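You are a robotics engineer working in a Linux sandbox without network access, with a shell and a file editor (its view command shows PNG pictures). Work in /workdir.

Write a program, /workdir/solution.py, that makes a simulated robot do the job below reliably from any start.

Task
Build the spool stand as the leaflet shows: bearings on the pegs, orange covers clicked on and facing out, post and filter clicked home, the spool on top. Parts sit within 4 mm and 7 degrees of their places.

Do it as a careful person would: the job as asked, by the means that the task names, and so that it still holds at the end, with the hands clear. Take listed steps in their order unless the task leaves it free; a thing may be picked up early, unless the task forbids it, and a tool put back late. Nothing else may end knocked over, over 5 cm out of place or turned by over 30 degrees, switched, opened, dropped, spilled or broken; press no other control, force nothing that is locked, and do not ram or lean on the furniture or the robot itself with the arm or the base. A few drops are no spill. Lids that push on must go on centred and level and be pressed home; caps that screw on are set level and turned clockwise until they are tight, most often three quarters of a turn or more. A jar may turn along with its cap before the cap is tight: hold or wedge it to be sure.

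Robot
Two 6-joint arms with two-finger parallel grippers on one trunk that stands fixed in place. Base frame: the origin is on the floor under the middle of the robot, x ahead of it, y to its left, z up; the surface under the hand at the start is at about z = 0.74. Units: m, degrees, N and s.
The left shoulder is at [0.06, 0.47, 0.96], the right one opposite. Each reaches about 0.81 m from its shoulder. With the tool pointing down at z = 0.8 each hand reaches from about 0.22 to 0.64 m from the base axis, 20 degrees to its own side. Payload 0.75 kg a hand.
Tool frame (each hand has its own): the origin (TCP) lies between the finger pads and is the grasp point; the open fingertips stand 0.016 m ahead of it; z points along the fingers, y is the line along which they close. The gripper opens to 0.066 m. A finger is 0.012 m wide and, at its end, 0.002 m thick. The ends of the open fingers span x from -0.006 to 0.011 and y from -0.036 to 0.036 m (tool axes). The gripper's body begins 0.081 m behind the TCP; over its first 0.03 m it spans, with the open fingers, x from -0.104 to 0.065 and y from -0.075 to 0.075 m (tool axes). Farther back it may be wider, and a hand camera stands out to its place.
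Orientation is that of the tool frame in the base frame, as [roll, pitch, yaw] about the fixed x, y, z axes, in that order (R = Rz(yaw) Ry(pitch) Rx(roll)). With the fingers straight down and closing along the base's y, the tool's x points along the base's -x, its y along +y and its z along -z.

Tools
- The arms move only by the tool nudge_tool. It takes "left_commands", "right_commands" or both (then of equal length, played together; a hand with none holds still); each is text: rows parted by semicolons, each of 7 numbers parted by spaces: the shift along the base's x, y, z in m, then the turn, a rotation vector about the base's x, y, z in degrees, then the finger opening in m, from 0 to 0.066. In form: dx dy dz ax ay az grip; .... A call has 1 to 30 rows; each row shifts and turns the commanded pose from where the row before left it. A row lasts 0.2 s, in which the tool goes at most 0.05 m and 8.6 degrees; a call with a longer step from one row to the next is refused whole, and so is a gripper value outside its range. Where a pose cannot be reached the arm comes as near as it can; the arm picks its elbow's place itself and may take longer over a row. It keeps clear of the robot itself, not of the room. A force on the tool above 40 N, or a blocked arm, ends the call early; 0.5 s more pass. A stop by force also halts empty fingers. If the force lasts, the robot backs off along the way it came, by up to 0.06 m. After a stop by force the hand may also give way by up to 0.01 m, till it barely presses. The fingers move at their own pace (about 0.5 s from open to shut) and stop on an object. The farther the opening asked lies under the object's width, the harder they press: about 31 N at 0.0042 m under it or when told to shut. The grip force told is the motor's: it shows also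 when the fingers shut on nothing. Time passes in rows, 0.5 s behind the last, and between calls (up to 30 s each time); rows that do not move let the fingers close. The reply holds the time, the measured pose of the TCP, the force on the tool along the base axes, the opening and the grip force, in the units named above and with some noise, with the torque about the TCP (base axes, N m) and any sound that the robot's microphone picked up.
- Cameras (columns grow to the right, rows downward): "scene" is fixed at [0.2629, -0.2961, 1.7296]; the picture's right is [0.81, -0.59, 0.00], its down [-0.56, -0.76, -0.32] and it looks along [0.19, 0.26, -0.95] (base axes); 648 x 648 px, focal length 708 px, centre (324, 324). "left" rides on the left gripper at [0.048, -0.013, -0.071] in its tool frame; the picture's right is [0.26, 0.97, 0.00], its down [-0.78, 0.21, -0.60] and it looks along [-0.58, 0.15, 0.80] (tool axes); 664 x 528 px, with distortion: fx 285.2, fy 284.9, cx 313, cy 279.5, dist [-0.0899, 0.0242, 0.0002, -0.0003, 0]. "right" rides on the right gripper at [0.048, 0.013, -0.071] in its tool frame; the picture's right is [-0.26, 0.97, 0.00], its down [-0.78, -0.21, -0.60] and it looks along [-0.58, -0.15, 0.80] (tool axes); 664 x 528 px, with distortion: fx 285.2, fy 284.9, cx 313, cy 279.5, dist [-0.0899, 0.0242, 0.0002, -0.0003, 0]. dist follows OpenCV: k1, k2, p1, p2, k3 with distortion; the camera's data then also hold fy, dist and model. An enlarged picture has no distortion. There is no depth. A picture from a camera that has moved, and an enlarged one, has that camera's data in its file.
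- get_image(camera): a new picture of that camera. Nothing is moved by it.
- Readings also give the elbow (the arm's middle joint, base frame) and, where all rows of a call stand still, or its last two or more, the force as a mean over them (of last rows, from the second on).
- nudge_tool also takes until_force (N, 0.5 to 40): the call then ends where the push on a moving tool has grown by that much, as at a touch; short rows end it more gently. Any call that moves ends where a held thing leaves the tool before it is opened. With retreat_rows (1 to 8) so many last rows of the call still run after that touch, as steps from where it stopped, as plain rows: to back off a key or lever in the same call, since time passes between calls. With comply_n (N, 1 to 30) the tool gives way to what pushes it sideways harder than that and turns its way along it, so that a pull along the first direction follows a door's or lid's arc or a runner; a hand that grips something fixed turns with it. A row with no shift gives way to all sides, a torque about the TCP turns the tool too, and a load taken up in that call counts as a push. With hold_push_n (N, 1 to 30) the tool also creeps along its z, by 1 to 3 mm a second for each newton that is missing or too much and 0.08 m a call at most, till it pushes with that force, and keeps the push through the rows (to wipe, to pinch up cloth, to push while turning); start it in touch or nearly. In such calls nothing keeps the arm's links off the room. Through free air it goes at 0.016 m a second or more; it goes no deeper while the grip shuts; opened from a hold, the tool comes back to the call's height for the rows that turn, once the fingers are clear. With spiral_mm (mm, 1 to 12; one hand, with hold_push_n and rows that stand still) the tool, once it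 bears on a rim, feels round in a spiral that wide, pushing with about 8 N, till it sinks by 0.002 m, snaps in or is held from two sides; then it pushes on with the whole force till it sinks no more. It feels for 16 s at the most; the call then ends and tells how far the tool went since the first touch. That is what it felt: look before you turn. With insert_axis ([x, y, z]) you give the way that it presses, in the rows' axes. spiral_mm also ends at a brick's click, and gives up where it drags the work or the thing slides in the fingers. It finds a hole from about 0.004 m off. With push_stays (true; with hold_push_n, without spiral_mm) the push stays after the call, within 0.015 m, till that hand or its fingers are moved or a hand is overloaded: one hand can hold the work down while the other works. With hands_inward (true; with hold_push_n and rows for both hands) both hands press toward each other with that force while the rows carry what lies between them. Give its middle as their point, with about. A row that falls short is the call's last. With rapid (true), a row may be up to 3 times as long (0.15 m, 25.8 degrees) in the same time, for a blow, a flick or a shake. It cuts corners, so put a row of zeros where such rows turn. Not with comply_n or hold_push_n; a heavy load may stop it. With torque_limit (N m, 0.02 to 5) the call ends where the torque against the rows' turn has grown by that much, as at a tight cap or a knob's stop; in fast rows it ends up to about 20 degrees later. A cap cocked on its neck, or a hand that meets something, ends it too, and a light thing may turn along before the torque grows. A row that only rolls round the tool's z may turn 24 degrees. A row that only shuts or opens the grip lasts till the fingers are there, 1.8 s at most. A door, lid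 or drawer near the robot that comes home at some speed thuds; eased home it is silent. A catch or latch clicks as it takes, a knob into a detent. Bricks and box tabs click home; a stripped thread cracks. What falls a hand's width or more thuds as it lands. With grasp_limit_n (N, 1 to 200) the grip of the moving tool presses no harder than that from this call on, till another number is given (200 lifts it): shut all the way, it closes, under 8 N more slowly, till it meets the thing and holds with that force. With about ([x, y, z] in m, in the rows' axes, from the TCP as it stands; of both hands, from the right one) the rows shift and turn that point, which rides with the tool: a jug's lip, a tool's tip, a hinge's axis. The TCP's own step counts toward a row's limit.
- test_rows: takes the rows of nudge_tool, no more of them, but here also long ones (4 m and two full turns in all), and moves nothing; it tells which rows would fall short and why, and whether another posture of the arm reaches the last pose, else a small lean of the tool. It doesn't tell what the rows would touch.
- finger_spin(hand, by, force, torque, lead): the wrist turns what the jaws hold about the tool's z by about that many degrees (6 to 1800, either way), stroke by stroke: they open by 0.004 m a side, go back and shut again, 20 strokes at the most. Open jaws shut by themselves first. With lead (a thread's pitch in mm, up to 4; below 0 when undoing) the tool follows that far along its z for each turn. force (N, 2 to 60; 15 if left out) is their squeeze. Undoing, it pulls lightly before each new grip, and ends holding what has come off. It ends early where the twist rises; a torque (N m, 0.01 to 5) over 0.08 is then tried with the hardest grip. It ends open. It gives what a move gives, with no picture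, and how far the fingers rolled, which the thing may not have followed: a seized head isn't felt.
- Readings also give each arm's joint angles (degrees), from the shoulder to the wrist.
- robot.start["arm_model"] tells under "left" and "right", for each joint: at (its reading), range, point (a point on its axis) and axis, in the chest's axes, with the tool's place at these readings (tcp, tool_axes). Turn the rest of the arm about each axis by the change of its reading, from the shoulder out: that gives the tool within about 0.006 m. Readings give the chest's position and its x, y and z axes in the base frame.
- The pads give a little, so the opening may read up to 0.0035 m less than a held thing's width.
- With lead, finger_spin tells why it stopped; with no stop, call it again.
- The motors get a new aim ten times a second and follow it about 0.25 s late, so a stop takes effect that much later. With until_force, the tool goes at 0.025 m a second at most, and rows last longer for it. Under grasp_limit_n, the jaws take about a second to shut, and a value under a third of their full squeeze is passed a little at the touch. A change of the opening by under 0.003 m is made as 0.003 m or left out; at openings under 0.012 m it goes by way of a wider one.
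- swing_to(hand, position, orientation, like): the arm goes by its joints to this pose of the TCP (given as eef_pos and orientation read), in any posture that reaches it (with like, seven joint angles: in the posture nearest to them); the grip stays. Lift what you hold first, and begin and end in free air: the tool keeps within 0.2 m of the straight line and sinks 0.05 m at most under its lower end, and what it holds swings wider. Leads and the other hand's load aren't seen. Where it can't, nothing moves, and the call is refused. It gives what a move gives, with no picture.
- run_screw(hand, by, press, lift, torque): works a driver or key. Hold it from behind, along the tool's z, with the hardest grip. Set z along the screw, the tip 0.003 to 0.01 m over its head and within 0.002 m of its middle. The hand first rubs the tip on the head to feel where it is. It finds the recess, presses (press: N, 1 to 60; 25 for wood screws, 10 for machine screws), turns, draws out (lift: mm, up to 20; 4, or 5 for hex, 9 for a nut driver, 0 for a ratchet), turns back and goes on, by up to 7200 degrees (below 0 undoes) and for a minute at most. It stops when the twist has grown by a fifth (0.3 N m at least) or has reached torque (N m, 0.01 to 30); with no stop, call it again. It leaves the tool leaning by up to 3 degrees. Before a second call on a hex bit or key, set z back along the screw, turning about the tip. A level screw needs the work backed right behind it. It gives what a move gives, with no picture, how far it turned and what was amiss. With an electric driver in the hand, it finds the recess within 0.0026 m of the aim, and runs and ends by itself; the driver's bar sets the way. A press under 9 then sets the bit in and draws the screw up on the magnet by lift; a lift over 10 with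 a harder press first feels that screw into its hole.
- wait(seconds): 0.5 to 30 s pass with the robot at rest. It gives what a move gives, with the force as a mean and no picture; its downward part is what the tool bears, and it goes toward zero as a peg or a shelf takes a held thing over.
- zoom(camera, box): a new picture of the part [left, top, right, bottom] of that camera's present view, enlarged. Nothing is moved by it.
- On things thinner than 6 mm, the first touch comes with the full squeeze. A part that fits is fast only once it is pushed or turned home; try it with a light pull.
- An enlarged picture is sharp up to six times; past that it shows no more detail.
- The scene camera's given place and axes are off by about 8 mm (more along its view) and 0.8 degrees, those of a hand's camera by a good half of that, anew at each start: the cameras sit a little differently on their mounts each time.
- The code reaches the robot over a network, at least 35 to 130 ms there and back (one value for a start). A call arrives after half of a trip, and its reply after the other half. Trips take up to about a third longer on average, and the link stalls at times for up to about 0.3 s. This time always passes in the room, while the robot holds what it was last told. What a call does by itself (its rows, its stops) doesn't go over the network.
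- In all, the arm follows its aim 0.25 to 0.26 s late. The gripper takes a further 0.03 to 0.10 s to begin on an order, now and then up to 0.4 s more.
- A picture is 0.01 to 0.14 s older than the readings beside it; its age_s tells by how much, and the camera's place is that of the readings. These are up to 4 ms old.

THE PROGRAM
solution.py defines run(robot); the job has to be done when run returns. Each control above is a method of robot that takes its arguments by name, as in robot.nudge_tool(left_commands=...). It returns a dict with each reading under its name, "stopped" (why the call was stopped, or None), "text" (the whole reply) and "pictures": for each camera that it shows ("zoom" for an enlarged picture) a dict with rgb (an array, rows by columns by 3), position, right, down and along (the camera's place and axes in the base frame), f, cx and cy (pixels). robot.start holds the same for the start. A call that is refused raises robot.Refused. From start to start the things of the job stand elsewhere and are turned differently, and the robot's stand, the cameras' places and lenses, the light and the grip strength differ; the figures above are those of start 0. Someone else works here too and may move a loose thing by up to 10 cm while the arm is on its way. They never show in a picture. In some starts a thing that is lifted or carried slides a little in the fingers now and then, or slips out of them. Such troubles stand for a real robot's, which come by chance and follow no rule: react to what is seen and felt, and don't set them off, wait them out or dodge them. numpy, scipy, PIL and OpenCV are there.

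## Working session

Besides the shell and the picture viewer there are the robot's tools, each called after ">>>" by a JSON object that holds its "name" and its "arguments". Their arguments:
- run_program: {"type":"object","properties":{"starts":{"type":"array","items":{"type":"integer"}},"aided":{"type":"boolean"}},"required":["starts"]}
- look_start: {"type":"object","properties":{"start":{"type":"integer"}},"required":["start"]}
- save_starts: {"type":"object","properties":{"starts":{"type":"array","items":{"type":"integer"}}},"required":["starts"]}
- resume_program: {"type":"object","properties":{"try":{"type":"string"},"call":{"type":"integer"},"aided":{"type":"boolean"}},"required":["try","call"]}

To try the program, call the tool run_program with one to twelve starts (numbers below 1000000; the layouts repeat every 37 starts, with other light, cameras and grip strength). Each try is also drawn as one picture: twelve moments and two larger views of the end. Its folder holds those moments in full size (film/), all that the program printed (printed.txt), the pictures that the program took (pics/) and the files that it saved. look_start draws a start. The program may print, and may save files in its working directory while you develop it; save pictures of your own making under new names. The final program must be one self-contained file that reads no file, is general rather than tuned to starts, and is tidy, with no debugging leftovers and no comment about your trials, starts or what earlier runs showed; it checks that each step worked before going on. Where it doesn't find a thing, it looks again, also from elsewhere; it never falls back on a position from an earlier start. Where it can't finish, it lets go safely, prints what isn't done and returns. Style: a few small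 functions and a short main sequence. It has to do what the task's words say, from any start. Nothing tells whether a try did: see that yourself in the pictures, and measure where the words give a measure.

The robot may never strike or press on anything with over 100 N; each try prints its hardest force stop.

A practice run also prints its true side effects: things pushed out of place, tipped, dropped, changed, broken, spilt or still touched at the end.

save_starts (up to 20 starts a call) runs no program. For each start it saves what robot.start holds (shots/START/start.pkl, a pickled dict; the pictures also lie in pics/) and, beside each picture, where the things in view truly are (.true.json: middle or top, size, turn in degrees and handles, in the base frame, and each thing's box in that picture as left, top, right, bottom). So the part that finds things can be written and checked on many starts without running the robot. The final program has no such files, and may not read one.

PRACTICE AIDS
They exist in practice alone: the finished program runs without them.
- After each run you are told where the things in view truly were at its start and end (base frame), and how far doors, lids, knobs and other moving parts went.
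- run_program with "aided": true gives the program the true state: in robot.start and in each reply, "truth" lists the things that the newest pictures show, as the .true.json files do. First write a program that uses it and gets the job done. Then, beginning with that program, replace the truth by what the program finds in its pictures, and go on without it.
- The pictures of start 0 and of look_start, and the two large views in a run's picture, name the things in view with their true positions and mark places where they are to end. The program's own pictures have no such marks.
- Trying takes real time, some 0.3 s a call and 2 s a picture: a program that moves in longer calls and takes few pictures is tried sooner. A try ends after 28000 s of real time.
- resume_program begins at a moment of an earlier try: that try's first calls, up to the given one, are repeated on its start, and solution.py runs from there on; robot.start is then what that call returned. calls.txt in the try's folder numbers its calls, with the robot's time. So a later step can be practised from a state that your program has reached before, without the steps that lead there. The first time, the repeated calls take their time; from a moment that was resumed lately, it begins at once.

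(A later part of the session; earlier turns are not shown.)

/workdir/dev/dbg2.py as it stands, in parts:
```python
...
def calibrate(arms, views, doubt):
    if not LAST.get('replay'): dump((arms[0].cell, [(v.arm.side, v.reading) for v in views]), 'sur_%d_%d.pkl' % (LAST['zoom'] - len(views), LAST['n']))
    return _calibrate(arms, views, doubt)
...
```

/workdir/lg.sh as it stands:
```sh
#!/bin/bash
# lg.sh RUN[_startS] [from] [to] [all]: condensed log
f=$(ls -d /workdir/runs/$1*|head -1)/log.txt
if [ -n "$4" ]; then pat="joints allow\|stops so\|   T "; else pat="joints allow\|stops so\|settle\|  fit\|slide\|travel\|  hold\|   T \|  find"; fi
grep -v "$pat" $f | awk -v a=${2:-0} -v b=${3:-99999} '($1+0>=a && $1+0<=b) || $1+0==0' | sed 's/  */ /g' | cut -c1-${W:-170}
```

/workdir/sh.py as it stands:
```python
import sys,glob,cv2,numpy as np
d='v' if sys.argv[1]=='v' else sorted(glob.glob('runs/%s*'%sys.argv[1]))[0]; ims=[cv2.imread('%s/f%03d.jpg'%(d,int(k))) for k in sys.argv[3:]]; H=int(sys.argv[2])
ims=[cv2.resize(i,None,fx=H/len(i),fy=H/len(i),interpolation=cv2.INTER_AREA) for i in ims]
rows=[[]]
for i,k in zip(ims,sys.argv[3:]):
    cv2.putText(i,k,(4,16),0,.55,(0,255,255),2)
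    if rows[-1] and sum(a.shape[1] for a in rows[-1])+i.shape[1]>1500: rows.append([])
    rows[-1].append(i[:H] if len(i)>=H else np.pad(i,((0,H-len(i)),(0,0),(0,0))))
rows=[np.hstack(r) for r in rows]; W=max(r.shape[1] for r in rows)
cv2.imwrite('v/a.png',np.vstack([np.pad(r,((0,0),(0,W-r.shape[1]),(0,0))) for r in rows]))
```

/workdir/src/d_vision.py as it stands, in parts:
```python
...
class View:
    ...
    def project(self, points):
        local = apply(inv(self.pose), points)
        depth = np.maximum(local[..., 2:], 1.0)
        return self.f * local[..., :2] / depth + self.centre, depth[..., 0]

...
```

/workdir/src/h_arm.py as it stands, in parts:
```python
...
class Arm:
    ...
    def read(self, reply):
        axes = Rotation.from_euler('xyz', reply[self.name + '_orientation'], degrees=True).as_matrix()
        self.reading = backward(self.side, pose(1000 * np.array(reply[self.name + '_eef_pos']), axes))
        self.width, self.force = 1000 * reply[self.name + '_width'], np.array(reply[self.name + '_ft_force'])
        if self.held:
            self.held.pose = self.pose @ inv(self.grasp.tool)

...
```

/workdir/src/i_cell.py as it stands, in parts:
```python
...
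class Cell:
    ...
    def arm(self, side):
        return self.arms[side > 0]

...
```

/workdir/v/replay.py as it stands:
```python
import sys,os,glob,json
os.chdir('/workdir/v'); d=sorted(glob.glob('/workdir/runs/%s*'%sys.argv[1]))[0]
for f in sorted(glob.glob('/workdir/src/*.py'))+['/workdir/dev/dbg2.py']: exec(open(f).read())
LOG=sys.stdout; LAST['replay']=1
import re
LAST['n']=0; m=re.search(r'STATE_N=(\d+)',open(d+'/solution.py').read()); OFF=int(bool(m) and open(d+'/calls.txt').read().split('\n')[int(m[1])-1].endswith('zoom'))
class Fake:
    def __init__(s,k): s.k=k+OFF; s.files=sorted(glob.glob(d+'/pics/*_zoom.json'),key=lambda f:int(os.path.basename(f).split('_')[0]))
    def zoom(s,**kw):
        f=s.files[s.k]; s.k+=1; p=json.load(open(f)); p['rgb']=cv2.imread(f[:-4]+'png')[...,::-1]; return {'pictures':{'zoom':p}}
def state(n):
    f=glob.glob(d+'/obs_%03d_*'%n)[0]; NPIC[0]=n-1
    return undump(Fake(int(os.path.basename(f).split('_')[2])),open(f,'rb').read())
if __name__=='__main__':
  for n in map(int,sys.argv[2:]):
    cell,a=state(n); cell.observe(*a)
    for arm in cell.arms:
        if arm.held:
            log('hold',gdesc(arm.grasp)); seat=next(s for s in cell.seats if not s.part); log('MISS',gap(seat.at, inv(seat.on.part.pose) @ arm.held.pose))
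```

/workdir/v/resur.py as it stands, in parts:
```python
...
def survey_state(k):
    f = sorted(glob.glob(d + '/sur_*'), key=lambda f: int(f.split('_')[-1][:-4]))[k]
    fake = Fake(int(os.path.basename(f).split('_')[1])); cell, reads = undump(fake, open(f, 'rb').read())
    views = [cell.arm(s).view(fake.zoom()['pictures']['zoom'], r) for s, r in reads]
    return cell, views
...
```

View /workdir/v/b.png

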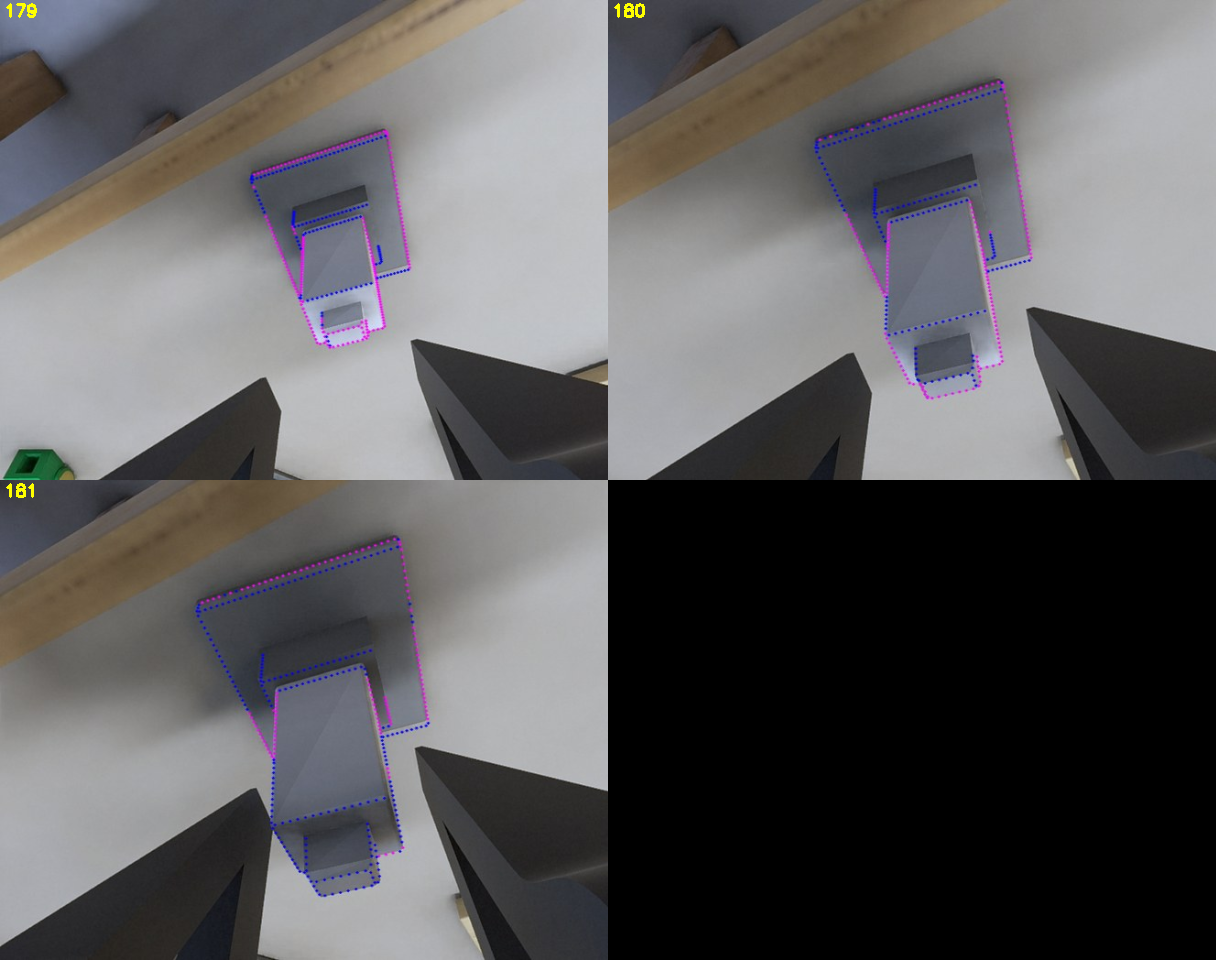

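View /workdir/v/a.png

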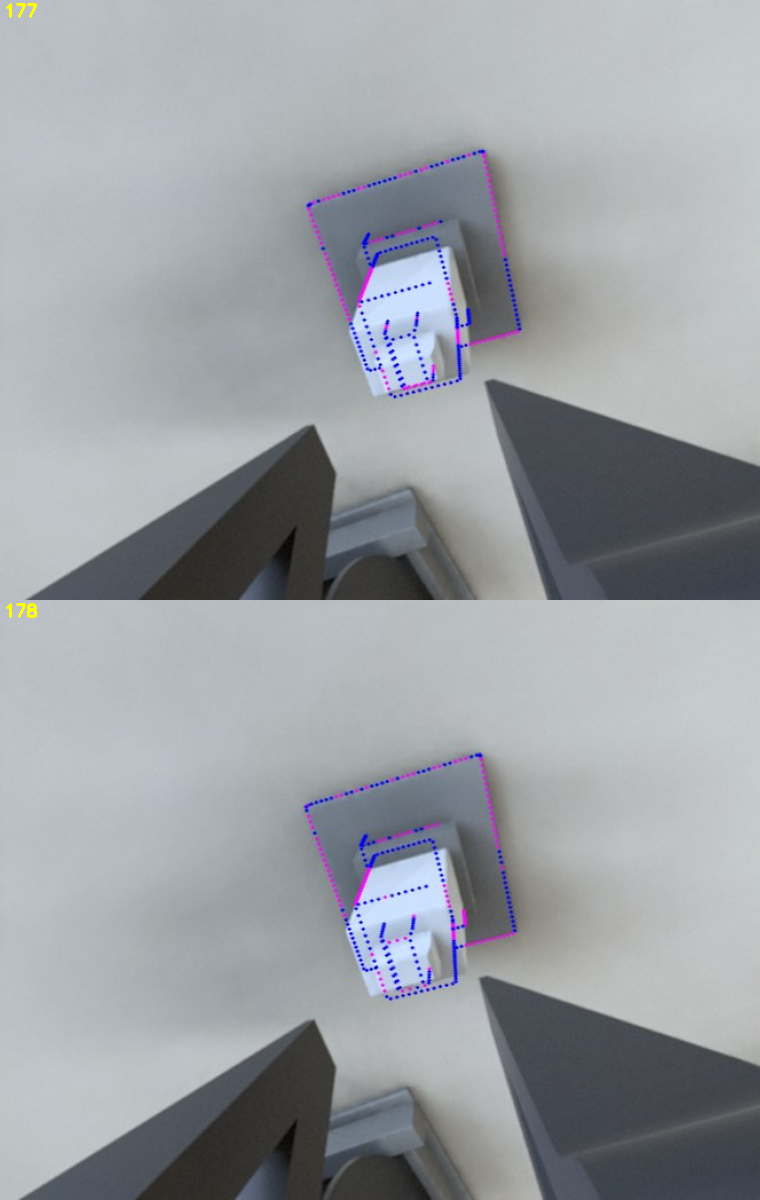

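```bash
cd /workdir && W=250 ./lg.sh 040_start12 0 110 all | grep -v "travel\|slide\|grip" | head -40; W=250 ./lg.sh 040_start17 0 110 all | grep -v "travel\|slide\|grip" | head -40; cat v/resur.py; cat v/surv2.py
```

```text
 10 1 fit f001 fin 0.98 f[ 4.8 -4.7 -11.6 -0.1 0.5 -0.4]
 19 2 fit f002 fin 0.97 f[-1.9 -0.4 2.3 0.2 -0.3 -0.1]
 20 21 offsets [ 0.1 -0.3 0.3 -1.9 -1.4 0.7] [-0.1 0.2 -0.2 -2.9 0.5 1.7]
 20 32 find base 1 0.69[ 488. -221. 759.] 0.14[ 291. -760. 758.] 0.12[ 741. -286. 759.] 0.07[505. 496. 758.]
 20 35 find spool 1 0.62[ 442. -413. 817.]
 20 40 find leaflet 1 0.58[ 790. -223. 873.]
 20 43 find rack 1 0.71[552. 73. 746.] 0.20[ 258. -730. 746.]
 20 46 find frame 1 0.73[431. 164. 750.] 0.68[385. -25. 750.]
 20 47 find cover 1 0.60[ 282. -165. 744.]
 20 48 find filter 1 0.31[ 303. -517. 751.]
 20 55 find bearing 1 0.42[566. 151. 756.] 0.41[557. 99. 756.] 0.41[548. 47. 755.] 0.41[537. -4. 755.]
 20 64 find post in its holder 1 0.56[ 274. -373. 777.]
 20 69 find cover 6 0.56[ 279. -163. 759.] 0.28[ 274. -158. 769.] 0.25[ 282. -174. 769.] 0.17[486. 423. 759.] 0.10[512. 455. 769.]
 20 72 find filter 6 0.36[ 306. -510. 757.] 0.32[ 300. -510. 772.] 0.25[ 296. -521. 751.] 0.24[ 306. -496. 768.]
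 20 72 SURVEY base[ 488. -221. 759.] choc[ 442. -413. 750.] spoo[ 442. -413. 817.] leaf[ 790. -223. 873.] rack[552. 73. 746.] fram[431. 164. 750.] fram[385. -25. 750.] cove[ 282. -165. 744.] bear[566. 151. 756.] bear[557. 99. 756.] bear[548. 47. 755.
 20 72 TROUBLE a filter is not in sight < take_stock < persist
 62 108 offsets [ 0.2 -0.3 0.4 -1.8 -1.2 0.9] [ 0.1 0.2 -0.2 -3. 0.5 1.7]
 62 115 find filter 1 0.36[ 305. -525. 751.]
 62 121 find filter 6 0.38[ 303. -517. 757.] 0.37[ 300. -506. 772.] 0.29[ 302. -505. 757.] 0.20[ 302. -487. 772.]
 62 121 SURVEY base[ 488. -221. 759.] choc[ 442. -413. 750.] spoo[ 441. -413. 817.] leaf[ 790. -223. 873.] rack[551. 74. 747.] fram[430. 164. 750.] fram[385. -25. 750.] cove[ 282. -165. 744.] bear[565. 152. 756.] bear[555. 100. 756.] bear[546. 48. 75
 62 121 TROUBLE a filter is not in sight < take_stock < persist
 104 162 offsets [ 0.2 -0.3 0.4 -1.7 -1.1 1.1] [ 0.2 0.2 -0.2 -2.9 0.5 1.7]
 104 171 find filter 1 0.32[ 308. -515. 751.] 0.27[ 296. -520. 751.]
 104 178 find filter 6 0.35[ 299. -505. 772.] 0.34[ 303. -518. 757.] 0.28[ 302. -505. 757.] 0.17[ 300. -487. 772.]
 104 178 SURVEY base[ 487. -219. 759.] choc[ 442. -413. 750.] spoo[ 440. -411. 816.] leaf[ 790. -223. 873.] rack[549. 75. 746.] fram[428. 165. 750.] fram[383. -24. 750.] cove[ 281. -164. 744.] bear[563. 153. 756.] bear[554. 101. 756.] bear[545. 49. 7
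 104 178 TROUBLE a filter is not in sight < take_stock < persist
 104 186 route frame 5.4 -1 at [ 0. -27.6 20.5] z [ 0. -0. -1.] y [1. 0. 0.] w 50 tw 0 => at [-3.6 5. 7.6] z [-0. -1. 0.] y [0. 0. 1.] w 15 tw 0
 106 186 fit f003 fra 0.93 fra[-1.2 2.5 0. -0.1 -0. 0.1] L[ 0.7 -1.8 0.6 -0.7 -0.2 -0.1]
 110 186 settle left True miss [-0.3 0.3 -0.9 -0.7 0.7 0.3] F [ 0.9 -1.1 -2.5]
 10 1 fit f001 fin 0.98 f[-0.6 -0.2 2.9 -0.2 0. 0.5]
 19 2 fit f002 fin 0.93 f[-1.2 0.4 1.1 0.1 0.1 0.3]
 20 22 offsets [-1.1 -0. -0.1 0.1 1.9 3.8] [-0.3 -0.2 -0.2 2.1 -1.5 2.7]
 20 31 find base 1 0.73[ 485. -288. 759.] 0.29[ 473. -342. 759.] 0.17[500. 170. 758.]
 20 33 find spool 1 0.55[ 466. -479. 817.] 0.16[ 502. -496. 817.]
 20 38 find leaflet 1 0.46[ 767. -205. 873.]
 20 40 find rack 1 0.69[535. 31. 746.]
 20 43 find frame 1 0.70[401. -82. 750.] 0.64[ 308. -187. 750.]
 20 45 find cover 1 0.75[438. 57. 745.] 0.49[269. 108. 745.]
 20 46 find filter 1 0.26[ 315. -636. 751.]
 20 53 find bearing 1 0.42[540. 109. 756.] 0.40[534. 4. 756.] 0.40[530. -47. 756.] 0.37[537. 57. 756.]
 20 65 find post in its holder 1 0.62[ 341. -461. 777.]
 20 66 find filter 6 0.26[ 315. -636. 751.] 0.25[ 312. -630. 766.] 0.21[ 312. -613. 772.]
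 20 66 SURVEY base[ 485. -288. 759.] choc[ 466. -479. 750.] spoo[ 466. -479. 817.] leaf[ 767. -205. 873.] rack[535. 31. 746.] fram[401. -82. 750.] fram[ 308. -187. 750.] cove[438. 57. 745.] cove[269. 108. 745.] bear[540. 109. 756.] bear[534. 4. 756.]
 20 66 TROUBLE a filter is not in sight < take_stock < persist
 62 94 offsets [-1.1 0. -0.1 0.1 2. 3.7] [-0.3 -0.2 -0.2 2. -1.5 2.7]
 62 102 find filter 1 0.27[ 315. -636. 751.] 0.15[ 319. -661. 751.]
 62 106 find filter 6 0.31[ 317. -637. 753.] 0.28[ 314. -623. 768.] 0.20[ 310. -611. 772.] 0.15[ 319. -661. 751.]
 62 106 SURVEY base[ 485. -288. 759.] choc[ 466. -479. 750.] spoo[ 466. -479. 817.] leaf[ 767. -205. 873.] rack[535. 32. 746.] fram[401. -82. 750.] fram[ 308. -187. 750.] cove[438. 57. 744.] cove[270. 108. 745.] bear[539. 110. 756.] bear[533. 6. 756.
 62 106 TROUBLE a filter is not in sight < take_stock < persist
 104 142 offsets [-1.1 0. -0.1 0.1 2. 3.7] [-0.3 -0.2 -0.2 2.1 -1.5 2.7]
 104 149 find filter 1 0.31[ 316. -637. 751.]
 104 154 find filter 6 0.31[ 316. -637. 751.] 0.30[ 311. -626. 766.] 0.24[ 310. -612. 772.]
 104 154 SURVEY base[ 485. -287. 759.] choc[ 466. -479. 750.] spoo[ 466. -479. 817.] leaf[ 767. -205. 873.] rack[535. 32. 746.] fram[401. -82. 750.] fram[ 308. -187. 750.] cove[437. 58. 744.] cove[269. 108. 745.] bear[539. 110. 756.] bear[533. 6. 756
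 104 154 TROUBLE a filter is not in sight < take_stock < persist
 104 164 route frame 8.8 -1 at [-43.4 0. 20.3] z [ 0.5 0. -0.9] y [0. 1. 0.] w 28 tw 0 => at [-3.6 5. 7.6] z [-0. -1. 0.] y [0. 0. 1.] w 15 tw 0
 106 165 fit f003 fra 0.83 L[ 0.3 -0.4 1.6 0.5 0. -0.2]
 110 165 settle left False miss [ 1.1 -0.6 -0.2 0.1 0.6 -0.1] F [ 5. -7.7 -1. ]
# resur.py RUN k : replay the k-th survey of a run
import sys
sys.argv, args = sys.argv[:2], sys.argv[2:]
exec(open('/workdir/v/replay.py').read().replace("__name__=='__main__'", 'False'))
def save(*a): pass
def survey_state(k):
    f = sorted(glob.glob(d + '/sur_*'), key=lambda f: int(f.split('_')[-1][:-4]))[k]
    fake = Fake(int(os.path.basename(f).split('_')[1])); cell, reads = undump(fake, open(f, 'rb').read())
    views = [cell.arm(s).view(fake.zoom()['pictures']['zoom'], r) for s, r in reads]
    return cell, views
wrap(None, 'confirm', lambda r, views, body, *a: sys._getframe(2).f_code.co_name in ('survey', 'follow_stand') and log('confirm', body.shape.name, '%.2f' % r, body.middle))
def redo(k):
    cell, views = survey_state(k); cell.park = lambda arm: None
    cell.look_round = lambda arm, posts: [v for v in views if v.arm is arm]
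    cell.survey(); return cell, views
if args and args[0].isdigit():
    for k in args:
        cell, views = redo(int(k))
        for n, v in enumerate(views): cv2.imwrite('f%03d.jpg' % n, overlay(v, [Edges(v, b, cell.things).scan(2) for b in cell.things if Edges(v, b, cell.things).count])[..., ::-1])
exec(open('/workdir/v/off.py').read())
import multiprocessing as mp
_find=find; O=[]
def find(views,kind,rests,known):
    t0=time.time(); f=_find(views,kind,rests,known); kk=POST if kind is HELD_POST else kind
    def err(b):
        c=[(norm(((b.middle if kind is not HELD_POST else b.pose[:3,3])-1e3*np.array(t['centre']))[:2]),t) for t in T if NAMES.get(t['name']) is kk]
        if not c: return '?'
        d,t=min(c,key=lambda o:o[0]); own=b.pose@inv(kind.rests[0]); y=(np.degrees(np.arctan2(own[1,0],own[0,0]))-t['yaw']+45)%90-45
        return '%.0f'%d+('y%.0f'%y if abs(y)>2.5 and d<20 and kind is not BEARING else '')
    O.append(kind.name[:4]+('' if len(rests)==1 else '*')+' '+' '.join('%.2f/%s'%(c,err(b)) for c,b in f[:STOCK[kk]+1])); return f
def one(s):
    global T
    T=things(s); O.clear(); cell,V=offline(s); t0=time.time(); cell.survey()
    pickle.dump([(b.shape.name,b.pose) for b in cell.things],open(f'v/things{s}.pkl','wb'))
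    print(s,'%.0fs'%(time.time()-t0),' | '.join(O),flush=True)
with mp.Pool(2) as p: p.map(one,list(map(int,sys.argv[1:])) or STARTS,1)
```

```bash
cd /workdir && cat > v/t20.py <<'EOF'
import sys
run_=sys.argv[1]; spot=list(map(float,sys.argv[2:5])); k=int(sys.argv[5]); sys.argv=[sys.argv[0],run_]
exec(open('/workdir/v/resur.py').read())
cell,views=survey_state(k); calibrate(cell.arms,views,1)
ims=[]
for v in views:
    p,dd=v.project(np.array([spot])); p=p[0]
    if (p>0).all() and (p<v.size).all() and dd[0]>15:
        im=(np.clip(v.rgb*.62,0,1)**.7*255).astype(np.uint8); c=cv2.getRectSubPix(im,(80,80),tuple(p)); c=cv2.resize(c,(320,320),interpolation=cv2.INTER_CUBIC)
        cv2.putText(c,'%s %.0f %.2f'%(v.arm.name,dd[0],v.f/dd[0]),(4,16),0,.5,(255,255,0),1); ims.append(c); print(v.size,v.f)
while len(ims)%4: ims.append(ims[0]*0)
cv2.imwrite('/workdir/v/a.png',np.vstack([np.hstack(ims[i:i+4]) for i in range(0,len(ims),4)])[...,::-1])
EOF
export OMP_NUM_THREADS=1 OPENBLAS_NUM_THREADS=1; (python3 v/t20.py 040_start12 306 -508 750 0 && cp v/a.png v/b.png; python3 v/t20.py 040_start17 307 -637 750 0 ; grep "T " runs/040_start12/log.txt | grep -i filt | head -2; grep "T " runs/040_start17/log.txt | grep -i filt | head -2)
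```

```text
   0    18 offsets [ 0.1 -0.3  0.3 -1.9 -1.4  0.7] [-0.1  0.2 -0.2 -2.9  0.5  1.7]
[664 524] 261.3
[664 524] 261.3
   0    16 offsets [-1.1 -0.  -0.1  0.1  1.9  3.8] [-0.3 -0.2 -0.2  2.1 -1.5  2.7]
[664 524] 261.3
  20    72    T dust filter [ 306. -508.  751.] 134.0 90 [0.74, 0.762]
  62   121    T dust filter [ 306. -508.  751.] 134.0 90 [0.74, 0.762]
  20    66    T dust filter [ 307. -637.  751.] 147.0 90 [0.74, 0.762]
  62   106    T dust filter [ 307. -637.  751.] 147.0 90 [0.74, 0.762]
```

View /workdir/v/b.png

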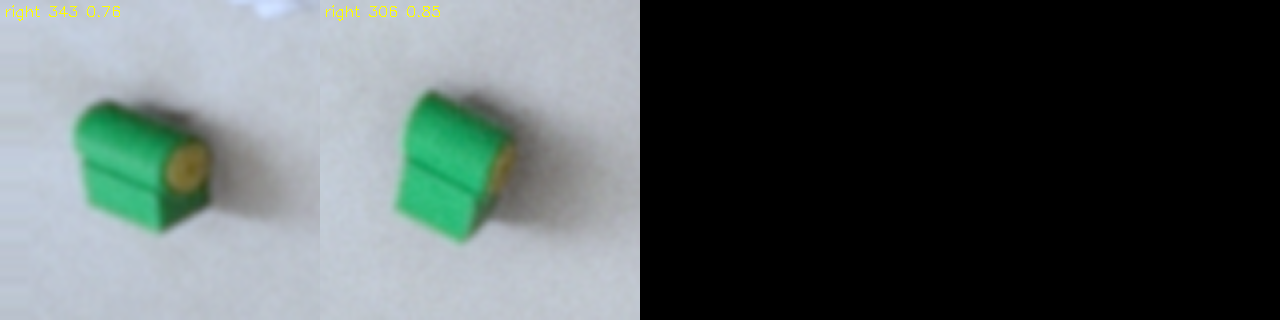

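View /workdir/v/a.png

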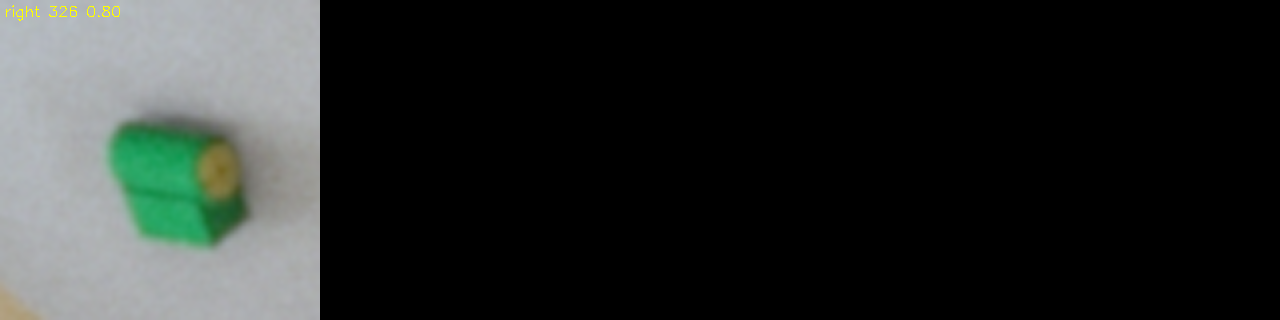

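```bash
cd /workdir && W=200 ./lg.sh 040_start5 100 195 all | grep -v "travel left \[\(330\|420\|400\|310\|.290\)\|travel right \[ \(330\|420\|400\|310\|290\)" | head -50; echo; W=200 ./lg.sh 040_start5 650 795 all | grep -v "travel left \[\(330\|420\|400\|310\|.290\)\|travel right \[ \(330\|420\|400\|310\|290\)" | head -120
```

```text
 100 95 fit f021 bas 0.94 fra 0.89 fin 0.76
 100 95 MISS [-0. 0.3 -0.1 0.1 -0.1 0. ] tilt 90 0
 100 95 DONE 0 frame
 100 100 route frame 6.1 -1 at [-42.6 0. 20.5] z [ 0. 0. -1.] y [ 0. -1. 0.] w 28 tw 0 => at [0.4 7.4 7.6] z [-0.3 -1. 0. ] y [0. 0. 1.] w 15 tw 0
 103 101 travel left [346.4 6.4 810.7] miss [-0.1 -0.4 -2.2 -0.2 0.1 0.4] q [ 58. 48. 62. 0. 69. -71.]
 104 101 fit f022 fra 0.91 fra[-0.1 1. 0. -0. -0.1 0.2] L[-0.5 0.5 1.3 1.3 -0.4 0.1]
 105 101 slide left [346.4 7.3 782.7] miss [ 0.8 0.3 0.7 -0.2 -0.1 0.4] F [ 1.5 -3.6 4.7]
 105 101 settle left True miss [ 0.8 0.3 0.7 -0.2 -0.1 0.4] F [ 1.5 -3.6 4.7]
 106 101 fit f023 fra 0.87
 107 101 slide left [346.8 7.3 760.8] miss [-0.8 -0.6 1.1 -0.2 0.2 0.3] F [ 2.2 -3.3 4.1]
 109 101 settle left True miss [-0.3 0.4 1. -0. 0.1 0.3] F [-6.4 9.6 0.3]
 110 101 fit f024 fra 0.89
 113 101 settle left False miss [-0.5 0.2 1.3 -0.3 -0.1 0. ] F [-3.7 5.1 0.3]
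 114 101 grip left 0 26.7 F [-5.6 6.7 0.5]
 115 101 slide left [346. 7.3 782.1] miss [-0.7 1.6 -4.2 0.5 0.3 -0. ] F [ 0.9 -2.3 -8.5]
 116 101 slide left [345.3 8.9 812.9] miss [ 0.1 0.5 -2.3 0.1 -0.1 0.3] F [ 1.7 -3.2 -7.6]
 117 101 fit f025 fra 0.41 fra[ 1.3 -0.2 2.3 0.1 -19.5 -1.8]
 117 101 hold left at [-48.2 -0.1 20.4] z [ 0.3 -0. -0.9] y [-0. -1. -0.] w 28 tw 0
 117 102 route frame 4.0 -1 at [-48.2 -0.1 20.4] z [ 0.3 -0. -0.9] y [-0. -1. -0.] w 28 tw 0 => at [-3.6 5. 7.6] z [-0. -1. 0.] y [0. 0. 1.] w 15 tw 0
 118 102 travel left [418.8 41.3 897.9] miss [ 1.8 0.6 1. 0.1 -0.3 0.1] q [39. 30. 91. 54. 42. 0.]
 119 102 travel right [382.6 -16.1 918.3] miss [ 0.5 1.3 3.7 0.2 -0.4 -0. ] q [ 44. 26. 92. 52. 39. -11.]
 121 102 fit f026 fra 0.32 fra[ 0.2 -0.3 -0.2 -0.1 -0. -2.1] R[-3.6 -3.3 -1.1 2. 0. -0.9] L[ 4.5 1. -1.9 -1.6 1.4 0.2]
 121 103 TROUBLE the frame is not where it was < approach < take
 122 103 grip right 27.3 27.1 F [-5.5 -5.5 3.3]
 123 103 grip right 27.3 27.1 F [-6. -6. 3.1]
 124 103 slide right [386.8 -47.2 954.6] miss [ 1.7 -2.6 -2.9 -0.1 0.2 -0.5] F [10.4 8.8 -3.5]
 125 103 grip left 0 26.7 F [ 14. -10.3 -5. ]
 126 103 slide left [416.1 44. 939.6] miss [-0.4 -0.2 -0.9 -0.2 -0.1 -0.1] F [ 0.4 -0.2 -8.3]
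 127 103 fit f027 fra 0.47 fra[ 0.1 -0.3 -0.1 -0.2 -0.6 -2. ]
 127 103 hold left at [-48.5 -0.2 20. ] z [ 0.3 0. -0.9] y [-0. -1. -0.] w 28 tw 0
 130 103 travel left [ 330. 130. 1020.] miss [-0.4 -0.2 -2.8 0.2 0. -0.4] q [53. 14. 80. -2. 84. 52.]
 134 103 travel left [ 400. 320. 1060.] miss [ 1.7 -0.6 1.2 -0.2 0.1 0.5] q [ 32. -14. 110. -18. 59. 38.]
 136 103 travel left [ 310. 340. 1000.] miss [-1.8 -1.2 -1.7 -0.4 -0.2 -0.4] q [ 29. -15. 118. -1. 74. 29.]
 147 123 offsets [ 0.5 0.1 -0.2 -3.3 0.6 -2.8] [ 0.3 -0.4 0.2 -1.5 -0.4 -4.1]
 147 124 SURVEY base[ 449. -139. 758.] choc[ 462. -285. 750.] spoo[ 462. -285. 817.] leaf[ 769. -111. 872.] rack[533. 134. 746.] fram[ 247. 408. 1012.] cove[306. 188. 744.] cove[287. -6. 745.] filt[ 3
 147 124 route frame 4.0 -1 at [-48.5 -0.2 20. ] z [ 0.3 0. -0.9] y [-0. -1. -0.] w 28 tw 0 => at [-3.6 5. 7.6] z [-0. -1. 0.] y [0. 0. 1.] w 15 tw 0
 148 124 travel left [418.9 41.4 897.9] miss [-0.5 0.6 3.7 0. -0.3 0.2] q [39. 29. 91. 55. 42. -0.]
 149 124 travel right [380.5 -16.4 920.8] miss [ 0.9 0.5 2.1 0.2 -0.1 -0.1] q [ 44. 25. 93. 53. 39. -12.]
 151 125 fit f028 fra 0.29 fra[ 0. -0.3 -0. 1. -3.4 -1.7] R[ 3.9 2.8 -1.7 0.1 0.5 -3. ] L[-4.6 1.9 1.2 -0.5 2.6 -0.1]
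 151 125 TROUBLE the frame is not where it was < approach < take
 152 125 grip right 27.3 27.1 F [-7.5 -8. 2.9]
 153 125 grip right 27.3 27.1 F [-9.2 -8.1 2.4]
 154 125 slide right [376.6 -48.4 956.6] miss [-0.2 -1.1 -0.3 -0.2 -0.2 -0. ] F [10.1 9.4 -3.3]
 155 125 grip left 0 26.7 F [-10.1 7.9 1.9]
 156 125 slide left [423.2 42.1 939.4] miss [ 1.8 0. -1.5 0.3 -0.1 0. ] F [ 0.3 -1.2 -6.7]
 157 125 fit f029 fra 0.41 fra[ 0.4 -0.3 -0.4 0.8 -0.2 -2.1]
 157 125 hold left at [-49.2 -0. 18.9] z [ 0.4 -0. -0.9] y [-0. -1. -0.] w 28 tw 0
 160 125 travel left [ 330. 130. 1020.] miss [-0.2 1.7 -0.2 0.3 0.2 -0.1] q [53. 13. 80. -2. 85. 53.]
 164 125 travel left [ 400. 320. 1060.] miss [ 0.8 -0.1 -1.9 -0. -0. -0.1] q [ 32. -14. 111. -18. 58. 38.]
 166 125 travel left [ 310. 340. 1000.] miss [-0.9 -0.5 -0.7 0.2 -0.3 0.1] q [ 29. -15. 118. -2. 74. 29.]

 650 288 slide right [ 477.1 -163.7 849.5] miss [-0.5 0.4 0.1 -0. 0.1 -0.1] F [ 0.1 0.5 -7.5]
 650 288 DONE 4 cover
 650 298 route bearing 6.6 -1 at [-0.5 -0.5 13.6] z [-0.2 -0.2 -1. ] y [ 0.7 -0.7 0. ] w 22 tw 0 => at [-9.5 9.5 2.6] z [ 0.7 -0.7 0.3] y [0.7 0.7 0. ] w 22 tw 0
 652 298 travel left [523.3 111.7 817.7] miss [-0. -1.4 3.4 -0.1 -0. 0.1] q [40. 47. 65. -8. 55. 28.]
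 653 298 fit f130 bea 0.85 bea[-2.3 2. 0. -0. -0. -0.2] L[-1.3 -0.9 2.5 0. 0.5 0. ]
 654 298 slide left [527.9 111.8 790.7] miss [ 0.4 0.7 1.7 -0.2 -0.1 0. ] F [ 2.6 -2.7 3. ]
 655 298 settle left True miss [ 0. 0.1 0.1 -0.5 0.1 0. ] F [-0.5 0.1 3.4]
 656 299 fit f131 bea 0.84 bea[ 0.8 0.6 -0.1 -0. -0. -0.6]
 657 299 slide left [534.1 110.3 769.4] miss [ 1.1 1.2 -0.3 -0. 0.1 0.1] F [-12.9 10.1 3.9]
 658 299 settle left True miss [ 0.1 -0.2 -0.1 -0.3 0.3 -0.3] F [ 2.8 -3.1 -0.4]
 659 299 fit f132 bea 0.88 bea[-0.3 0. -0. -0.1 0. -1.8]
 659 299 settle left True miss [ 0.4 -0.2 -0. -0.1 0.3 1.5] F [ 2.8 -3.1 -0.4]
 660 299 grip left 0 20.8 F [ 12. -10.5 0.1]
 661 299 slide left [535.2 109.3 789.2] miss [-0.6 0.7 -3.4 0.1 0.2 0.2] F [ 0.6 -0.8 -7.8]
 662 299 slide left [534.6 110. 820.8] miss [ 0.2 0.5 0.1 0.1 -0.1 0.3] F [ 0.3 0. -8.8]
 663 299 fit f133 bea 0.94
 663 299 hold left at [-1.1 -1. 13.6] z [-0.2 -0.2 -1. ] y [ 0.7 -0.7 0. ] w 22 tw 0
 663 303 route bearing 5.4 -1 at [-1.1 -1. 13.6] z [-0.2 -0.2 -1. ] y [ 0.7 -0.7 0. ] w 22 tw 0 => at [-9.5 9.5 2.6] z [ 0.7 -0.7 0.3] y [0.7 0.7 0. ] w 22 tw 0
 664 303 travel left [401.7 38.2 887.7] miss [ 0.1 -1.1 0.6 -0.2 -0.5 -0.3] q [ 39. 29. 98. 74. 40. -13.]
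 665 303 travel right [397.7 -18.7 923.7] miss [ 0.2 0.2 1.9 0. -0.1 0.3] q [ 41. 27. 94. 66. 40. -80.]
 667 304 fit f134 bea 0.86 R[-2.1 1.5 3.3 -0.4 -0.7 -0.6] L[-0.8 -2.6 3.1 0.3 0.5 -0.2]
 668 304 slide right [399.4 -0.2 906.8] miss [-0.1 -1.4 1.1 -0.2 -0.1 -0.2] F [-7.4 -8.5 2. ]
 669 304 settle right True miss [ 0.8 -0.3 0.2 0.1 -0.2 -0.2] F [-3.8 -4.2 3.4]
 671 305 fit f135 bea 0.98
 672 305 slide right [399.3 16.7 893.1] miss [ 0.1 0.7 0. 0.1 -0.3 0.2] F [-8.4 -8.2 3.4]
 672 305 settle right True miss [ 0.1 0.7 0. 0.1 -0.3 0.2] F [-8.4 -8.2 3.4]
 674 305 fit f136 bea 0.98 fin 0.64 fin 0.95
 676 305 settle right True miss [ 0.3 0. 0.3 -0.5 0.7 0.7] F [ 0.4 0.7 -2. ]
 677 305 grip right 0 20.8 F [-3.9 -1.7 0.1]
 678 305 grip left 34 33.7 F [12. -8.4 -6. ]
 679 305 slide left [402.6 68.3 916.3] miss [ 1.2 0.8 -1.1 0. -0. 0.3] F [10.8 -8.1 -5.8]
 681 306 fit f137 bea 0.93 bea[-0.2 -0. 0.2 0. -1.1 0.1]
 681 306 hold right at [-9.6 9.7 2.6] z [ 0.7 -0.7 0.2] y [ 0.7 0.7 -0. ] w 22 tw 0
 681 306 route bearing 2.1 1 at [-9.6 9.7 2.6] z [ 0.7 -0.7 0.2] y [ 0.7 0.7 -0. ] w 22 tw 0 => None
 682 306 travel right [504. -89.6 849.2] miss [ 1.4 1.2 0.8 0.1 -0.1 -0.5] q [ 36. 50. 53. 13. 71. -65.]
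 683 307 fit f138 bas 0.97 fra 0.85 fra 0.95 bea 0.68 fra[ 0. -0. 1. 1.7 -0.2 -0. ] bea[0.9 0. 3. 0.1 4.5 0.3] R[ 0.1 0.1 1.3 -0.1 -0.1 0.1]
 684 308 travel left [511.3 98.9 965. ] miss [-1. -0.6 3.6 0.3 -0.1 -0.1] q [ 23. 35. 94. 107. 63. 45.]
 685 308 slide right [505. -92.4 806.9] miss [-0.7 -1.1 -0. -0.4 -0.1 -0. ] F [0.2 1.2 5.3]
 686 308 fit f139 bas 0.91 fra 0.58 fra 0.72 bea 0.74 bea 0.59 cov 0.48 fra[0.3 0.3 0.8 1.7 0.3 0.2] L[ 2.6 -1.7 8.5 -0.9 0.4 -0.3]
 688 310 fit f140 bas 0.95 fra 0.91 fra 0.96 bea 0.96 bea 0.61 bea 0.64 cov 0.86 fin 0.73 fra[ 0.4 0.2 1.2 2.1 0.1 -0. ] bea[-0.3 -0.1 -0.1 0.1 -3.5 0.4]
 688 310 MISS [ 1. -0.1 19.6 -3.4 0.1 0. ] tilt 87 90
 689 310 slide right [505.4 -94.9 806.8] miss [-0.3 1.6 -0.5 0.1 0.1 0.2] F [-15. -10.4 0.5]
 693 310 settle right False miss [ 0.2 -0.5 -0.3 2.2 1.2 -0. ] F [-2.5 -1. -1. ]
 695 312 fit f141 bas 0.95 fra 0.91 fra 0.96 bea 0.95 bea 0.61 bea 0.69 cov 0.89 fin 0.76 fra[ 0.3 0.2 1.2 2.1 0.2 -0. ]
 695 312 MISS [-0.5 -0.5 15.5 -2.1 -0. 0.8] tilt 88 90
 697 312 settle right False miss [-0.4 -0.4 -1.3 2. 1.4 0.5] F [12.2 8.3 -0.4]
 699 314 fit f142 bas 0.95 fra 0.90 fra 0.94 bea 0.70 bea 0.95 bea 0.61 cov 0.89 fin 0.76 fra[0.4 0.2 1.2 2.1 0.2 0. ]
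 699 314 MISS [ 0.5 -1.3 13.3 -2. 1.4 1.2] tilt 88 90
 701 314 settle right False miss [-0.5 0.9 -0.1 1. 1.3 0.4] F [3.6 3.4 0.7]
 703 316 fit f143 bas 0.96 fra 0.87 fra 0.94 bea 0.73 bea 0.95 bea 0.61 cov 0.87 fin 0.78 fra[0.3 0.2 1.2 2.1 0.2 0.1] fra[ 0.4 0. -0.3 -1. -0.4 0.1]
 703 316 MISS [ 0.1 -0.4 12.1 -0.1 0.2 1.1] tilt 89 89
 705 316 settle right False miss [-0.4 2.4 -0.4 -0.2 1. 0. ] F [ 3.3 1.8 -0.3]
 707 318 fit f144 bas 0.93 fra 0.87 fra 0.94 bea 0.74 bea 0.96 bea 0.61 cov 0.89 fin 0.80 fra[0.3 0.2 1.2 2.1 0.2 0.1] fra[ 0.4 0. -0.4 -1.1 -0.5 0. ]
 707 318 MISS [ 0.1 -0.5 12.1 0.3 -0. 1. ] tilt 89 89
 708 318 grip right 30 30.7 F [ 4. 3.4 -0.1]
 709 318 slide right [ 508.6 -113.6 849.8] miss [ 2.1 0.3 -0.3 0.2 -0.7 -0.4] F [16.8 12.2 -4.1]
 711 319 fit f145 bas 0.97 fra 0.91 fra 0.93 bea 0.60 bea 0.15 bea 0.61 cov 0.88 fin 0.89 fra[ 0.3 0.1 1.3 2.1 0. -0. ] bea[-0.1 0. -1.8 -0.1 0.4 -0. ]
 711 319 TROUBLE the bearing is not where it should be < gauge < g
 712 319 grip left 66 65.7 F [-11.4 6. 2.5]
 713 319 grip left 66 65.7 F [-10.5 5.4 2.7]
 714 319 slide left [506.9 134.3 973.2] miss [ 0.6 0.5 -1.5 -0.2 0.2 0.3] F [12.3 -4.7 -6.9]
 715 319 grip right 30 30.7 F [17.1 11.8 -5.2]
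 716 319 grip right 30 30.7 F [17. 11.3 -4.9]
 717 319 slide right [ 512.3 -126.1 892.8] miss [ 0.6 -2.2 -2.4 -0.4 0.7 -0.1] F [ 1.7 2.3 -6.4]
 720 320 travel left [ 330. 130. 1020.] miss [-1.8 1. -2. 0.6 -0.2 -0.1] q [53. 13. 81. -3. 85. 53.]
 724 320 travel left [ 400. 320. 1060.] miss [ 0.3 -1. -0.1 -0. -0. 0.3] q [ 32. -14. 110. -18. 59. 38.]
 726 320 travel left [ 310. 340. 1000.] miss [-2.1 -0.2 0.9 -0.4 0. -0.1] q [ 28. -16. 118. -1. 75. 29.]
 737 346 offsets [ 0.6 0.1 -0.2 -3.3 0.6 -2.8] [ 0.3 -0.3 0.2 -1.5 -0.4 -4.2]
 737 350 find bearing 1
 737 365 find bearing 6 0.57[506. -91. 759.] 0.45[499. -93. 770.] 0.33[688. -77. 770.] 0.31[525. 61. 771.] 0.26[ 642. -228. 771.]
 737 365 SURVEY base[ 449. -141. 759.] choc[ 462. -285. 750.] spoo[ 462. -285. 817.] leaf[ 769. -111. 872.] rack[533. 136. 747.] cove[287. -6. 745.] filt[ 375. -433. 751.] bear[536. 56. 756.] hold[ 31
 737 375 route bearing 12.0 1 at [ 2.5 2.5 15.5] z [-0. -0. -1.] y [-0.7 0.7 0. ] w 22 tw 0 => at [ -4.8 8.3 -12. ] z [ 0.2 -0.4 0.9] y [0.9 0.5 0. ] w 22 tw 0
 738 375 travel right [505.9 -86.9 824.1] miss [-0.9 -0.8 2.6 0.1 -0.2 0. ] q [ 41. 59. 38. -0. 83. -50.]
 739 375 fit f146 bea 0.95 bea[-0.4 -1.3 0. -0. -0. -0.2] R[-0.9 -0.2 1.9 -0.2 -0.3 -0. ]
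 740 375 slide right [505.5 -88.2 796.1] miss [ 2.5 -1.3 -0.2 -0.2 -0.3 -0.1] F [2.8 2.2 4.4]
 743 375 settle right False miss [2.4 2. 4.4 0.6 0.1 0.1] F [0.4 0.8 0.4]
 744 376 fit f147 bea 0.93
 745 376 slide right [505.5 -88.5 774.2] miss [ 1.3 -0.9 -1.8 -0.1 0. 0.2] F [4.5 3. 2.6]
 748 376 settle right False miss [-0.8 -1. -0.8 -0.3 0.7 -0. ] F [-0.9 -1.4 -5.7]
 749 376 fit f148 bea 0.93
 750 376 settle right True miss [-0.4 0.1 -0.9 -0.3 0.7 -0. ] F [ 6.6 5.9 -1.3]
 751 376 grip right 0 20.5 F [-8.7 -6.3 -0.4]
 752 376 slide right [504.9 -88.9 793.3] miss [ 1. 1.4 2.4 0.3 -0.2 0.1] F [21.5 19. -3.4]
 753 376 slide right [505.9 -87.6 830.7] miss [-1.6 -1. -2.4 -0.3 0.2 0. ] F [ 1.1 0.9 -6.9]
 754 376 fit f149 bea 0.93 bea[ 0.2 -0. -1.1 0.1 -1.1 0. ]
 754 376 hold right at [ 2.9 2.9 14.2] z [-0. -0. -1.] y [-0.7 0.7 0. ] w 22 tw 0
 754 380 route bearing 8.8 1 at [ 2.9 2.9 14.2] z [-0. -0. -1.] y [-0.7 0.7 0. ] w 22 tw 0 => at [ -4.8 8.3 -12. ] z [ 0.2 -0.4 0.9] y [0.9 0.5 0. ] w 22 tw 0
 755 380 travel right [401.3 16.2 888.5] miss [-0.3 0.6 -0.3 0.1 -0.2 0.1] q [ 39. 43. 89. 102. 58. -30.]
 757 380 travel left [404.6 92.6 902.9] miss [ 1.7 1.3 1.1 -0.2 -0.2 0.1] q [ 26. 34. 105. 96. 68. -111.]
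 759 381 fit f150 bea 0.56 L[-6.4 3.6 -4.6 -0.6 -1.1 0. ] R[ 5.5 -6.7 -0.7 0.4 0.3 -0.1]
 759 381 TROUBLE the bearing is not where it was < approach < take
 760 381 grip left 34 33.7 F [-9. 5.4 4.2]
 761 381 grip left 34 33.7 F [-8.6 4.6 4. ]
 762 381 slide left [417.3 140.7 918.8] miss [ 1.3 0.2 0.3 -0.1 0.1 0.4] F [10.4 -4.9 -7.7]
 763 381 grip right 0 20.5 F [10.9 8.6 -8.5]
 764 381 slide right [394.6 14. 923.2] miss [ 0.4 -0.3 -1.8 0. 0.3 -0.5] F [10.9 7.5 -7. ]
 765 381 fit f151 bea 0.95
 765 381 hold right at [ 2.9 2.9 14.1] z [-0. -0. -1.] y [-0.7 0.7 0. ] w 22 tw 0
 769 381 travel left [ 330. 130. 1020.] miss [-1.9 0.5 -1.4 0.4 -0.1 0. ] q [53. 13. 80. -3. 85. 53.]
 773 381 travel left [ 400. 320. 1060.] miss [ 0.6 -1.5 -0. -0.2 -0.2 -0. ] q [ 32. -14. 110. -18. 59. 38.]
 775 382 travel left [ 310. 340. 1000.] miss [-2.6 1.5 -0.2 -0.2 0.2 -0.1] q [ 28. -16. 118. -1. 75. 28.]
 786 400 offsets [ 0.6 0.1 -0.2 -3.3 0.6 -2.7] [ 0.3 -0.3 0.2 -1.4 -0.4 -4.1]
 786 400 SURVEY base[ 449. -140. 759.] choc[ 462. -285. 750.] spoo[ 462. -285. 817.] leaf[ 769. -111. 872.] rack[533. 136. 747.] cove[287. -6. 745.] filt[ 375. -433. 751.] bear[536. 56. 756.] hold[ 31
 786 403 route bearing 8.8 1 at [ 2.9 2.9 14.1] z [-0. -0. -1.] y [-0.7 0.7 0. ] w 22 tw 0 => at [ -4.8 8.3 -12. ] z [ 0.2 -0.4 0.9] y [0.9 0.5 0. ] w 22 tw 0
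 787 403 travel right [401.3 16.3 888.4] miss [ 0.8 0.2 2.9 0. -0.4 -0. ] q [ 39. 43. 90. 102. 58. -29.]
 789 403 travel left [405.7 92.1 906. ] miss [-0.7 -0.2 1.5 -0.3 0. 0.1] q [ 27. 33. 105. 96. 68. -110.]
 791 404 fit f152 bea 0.57 L[-6.6 3.7 -3.2 -0.8 -1.4 -0. ] R[ 5.4 -6.1 0.5 0.1 -0. -0.1]
 791 404 TROUBLE the bearing is not where it was < approach < take
 793 404 snap f153
 793 404 dev stop
```

```bash
cd /workdir && python3 sh.py 040_start5 400 24 25 26 27 && cp v/a.png v/b.png && python3 sh.py 040_start5 400 144 145 150
```

```text
(no output)
```

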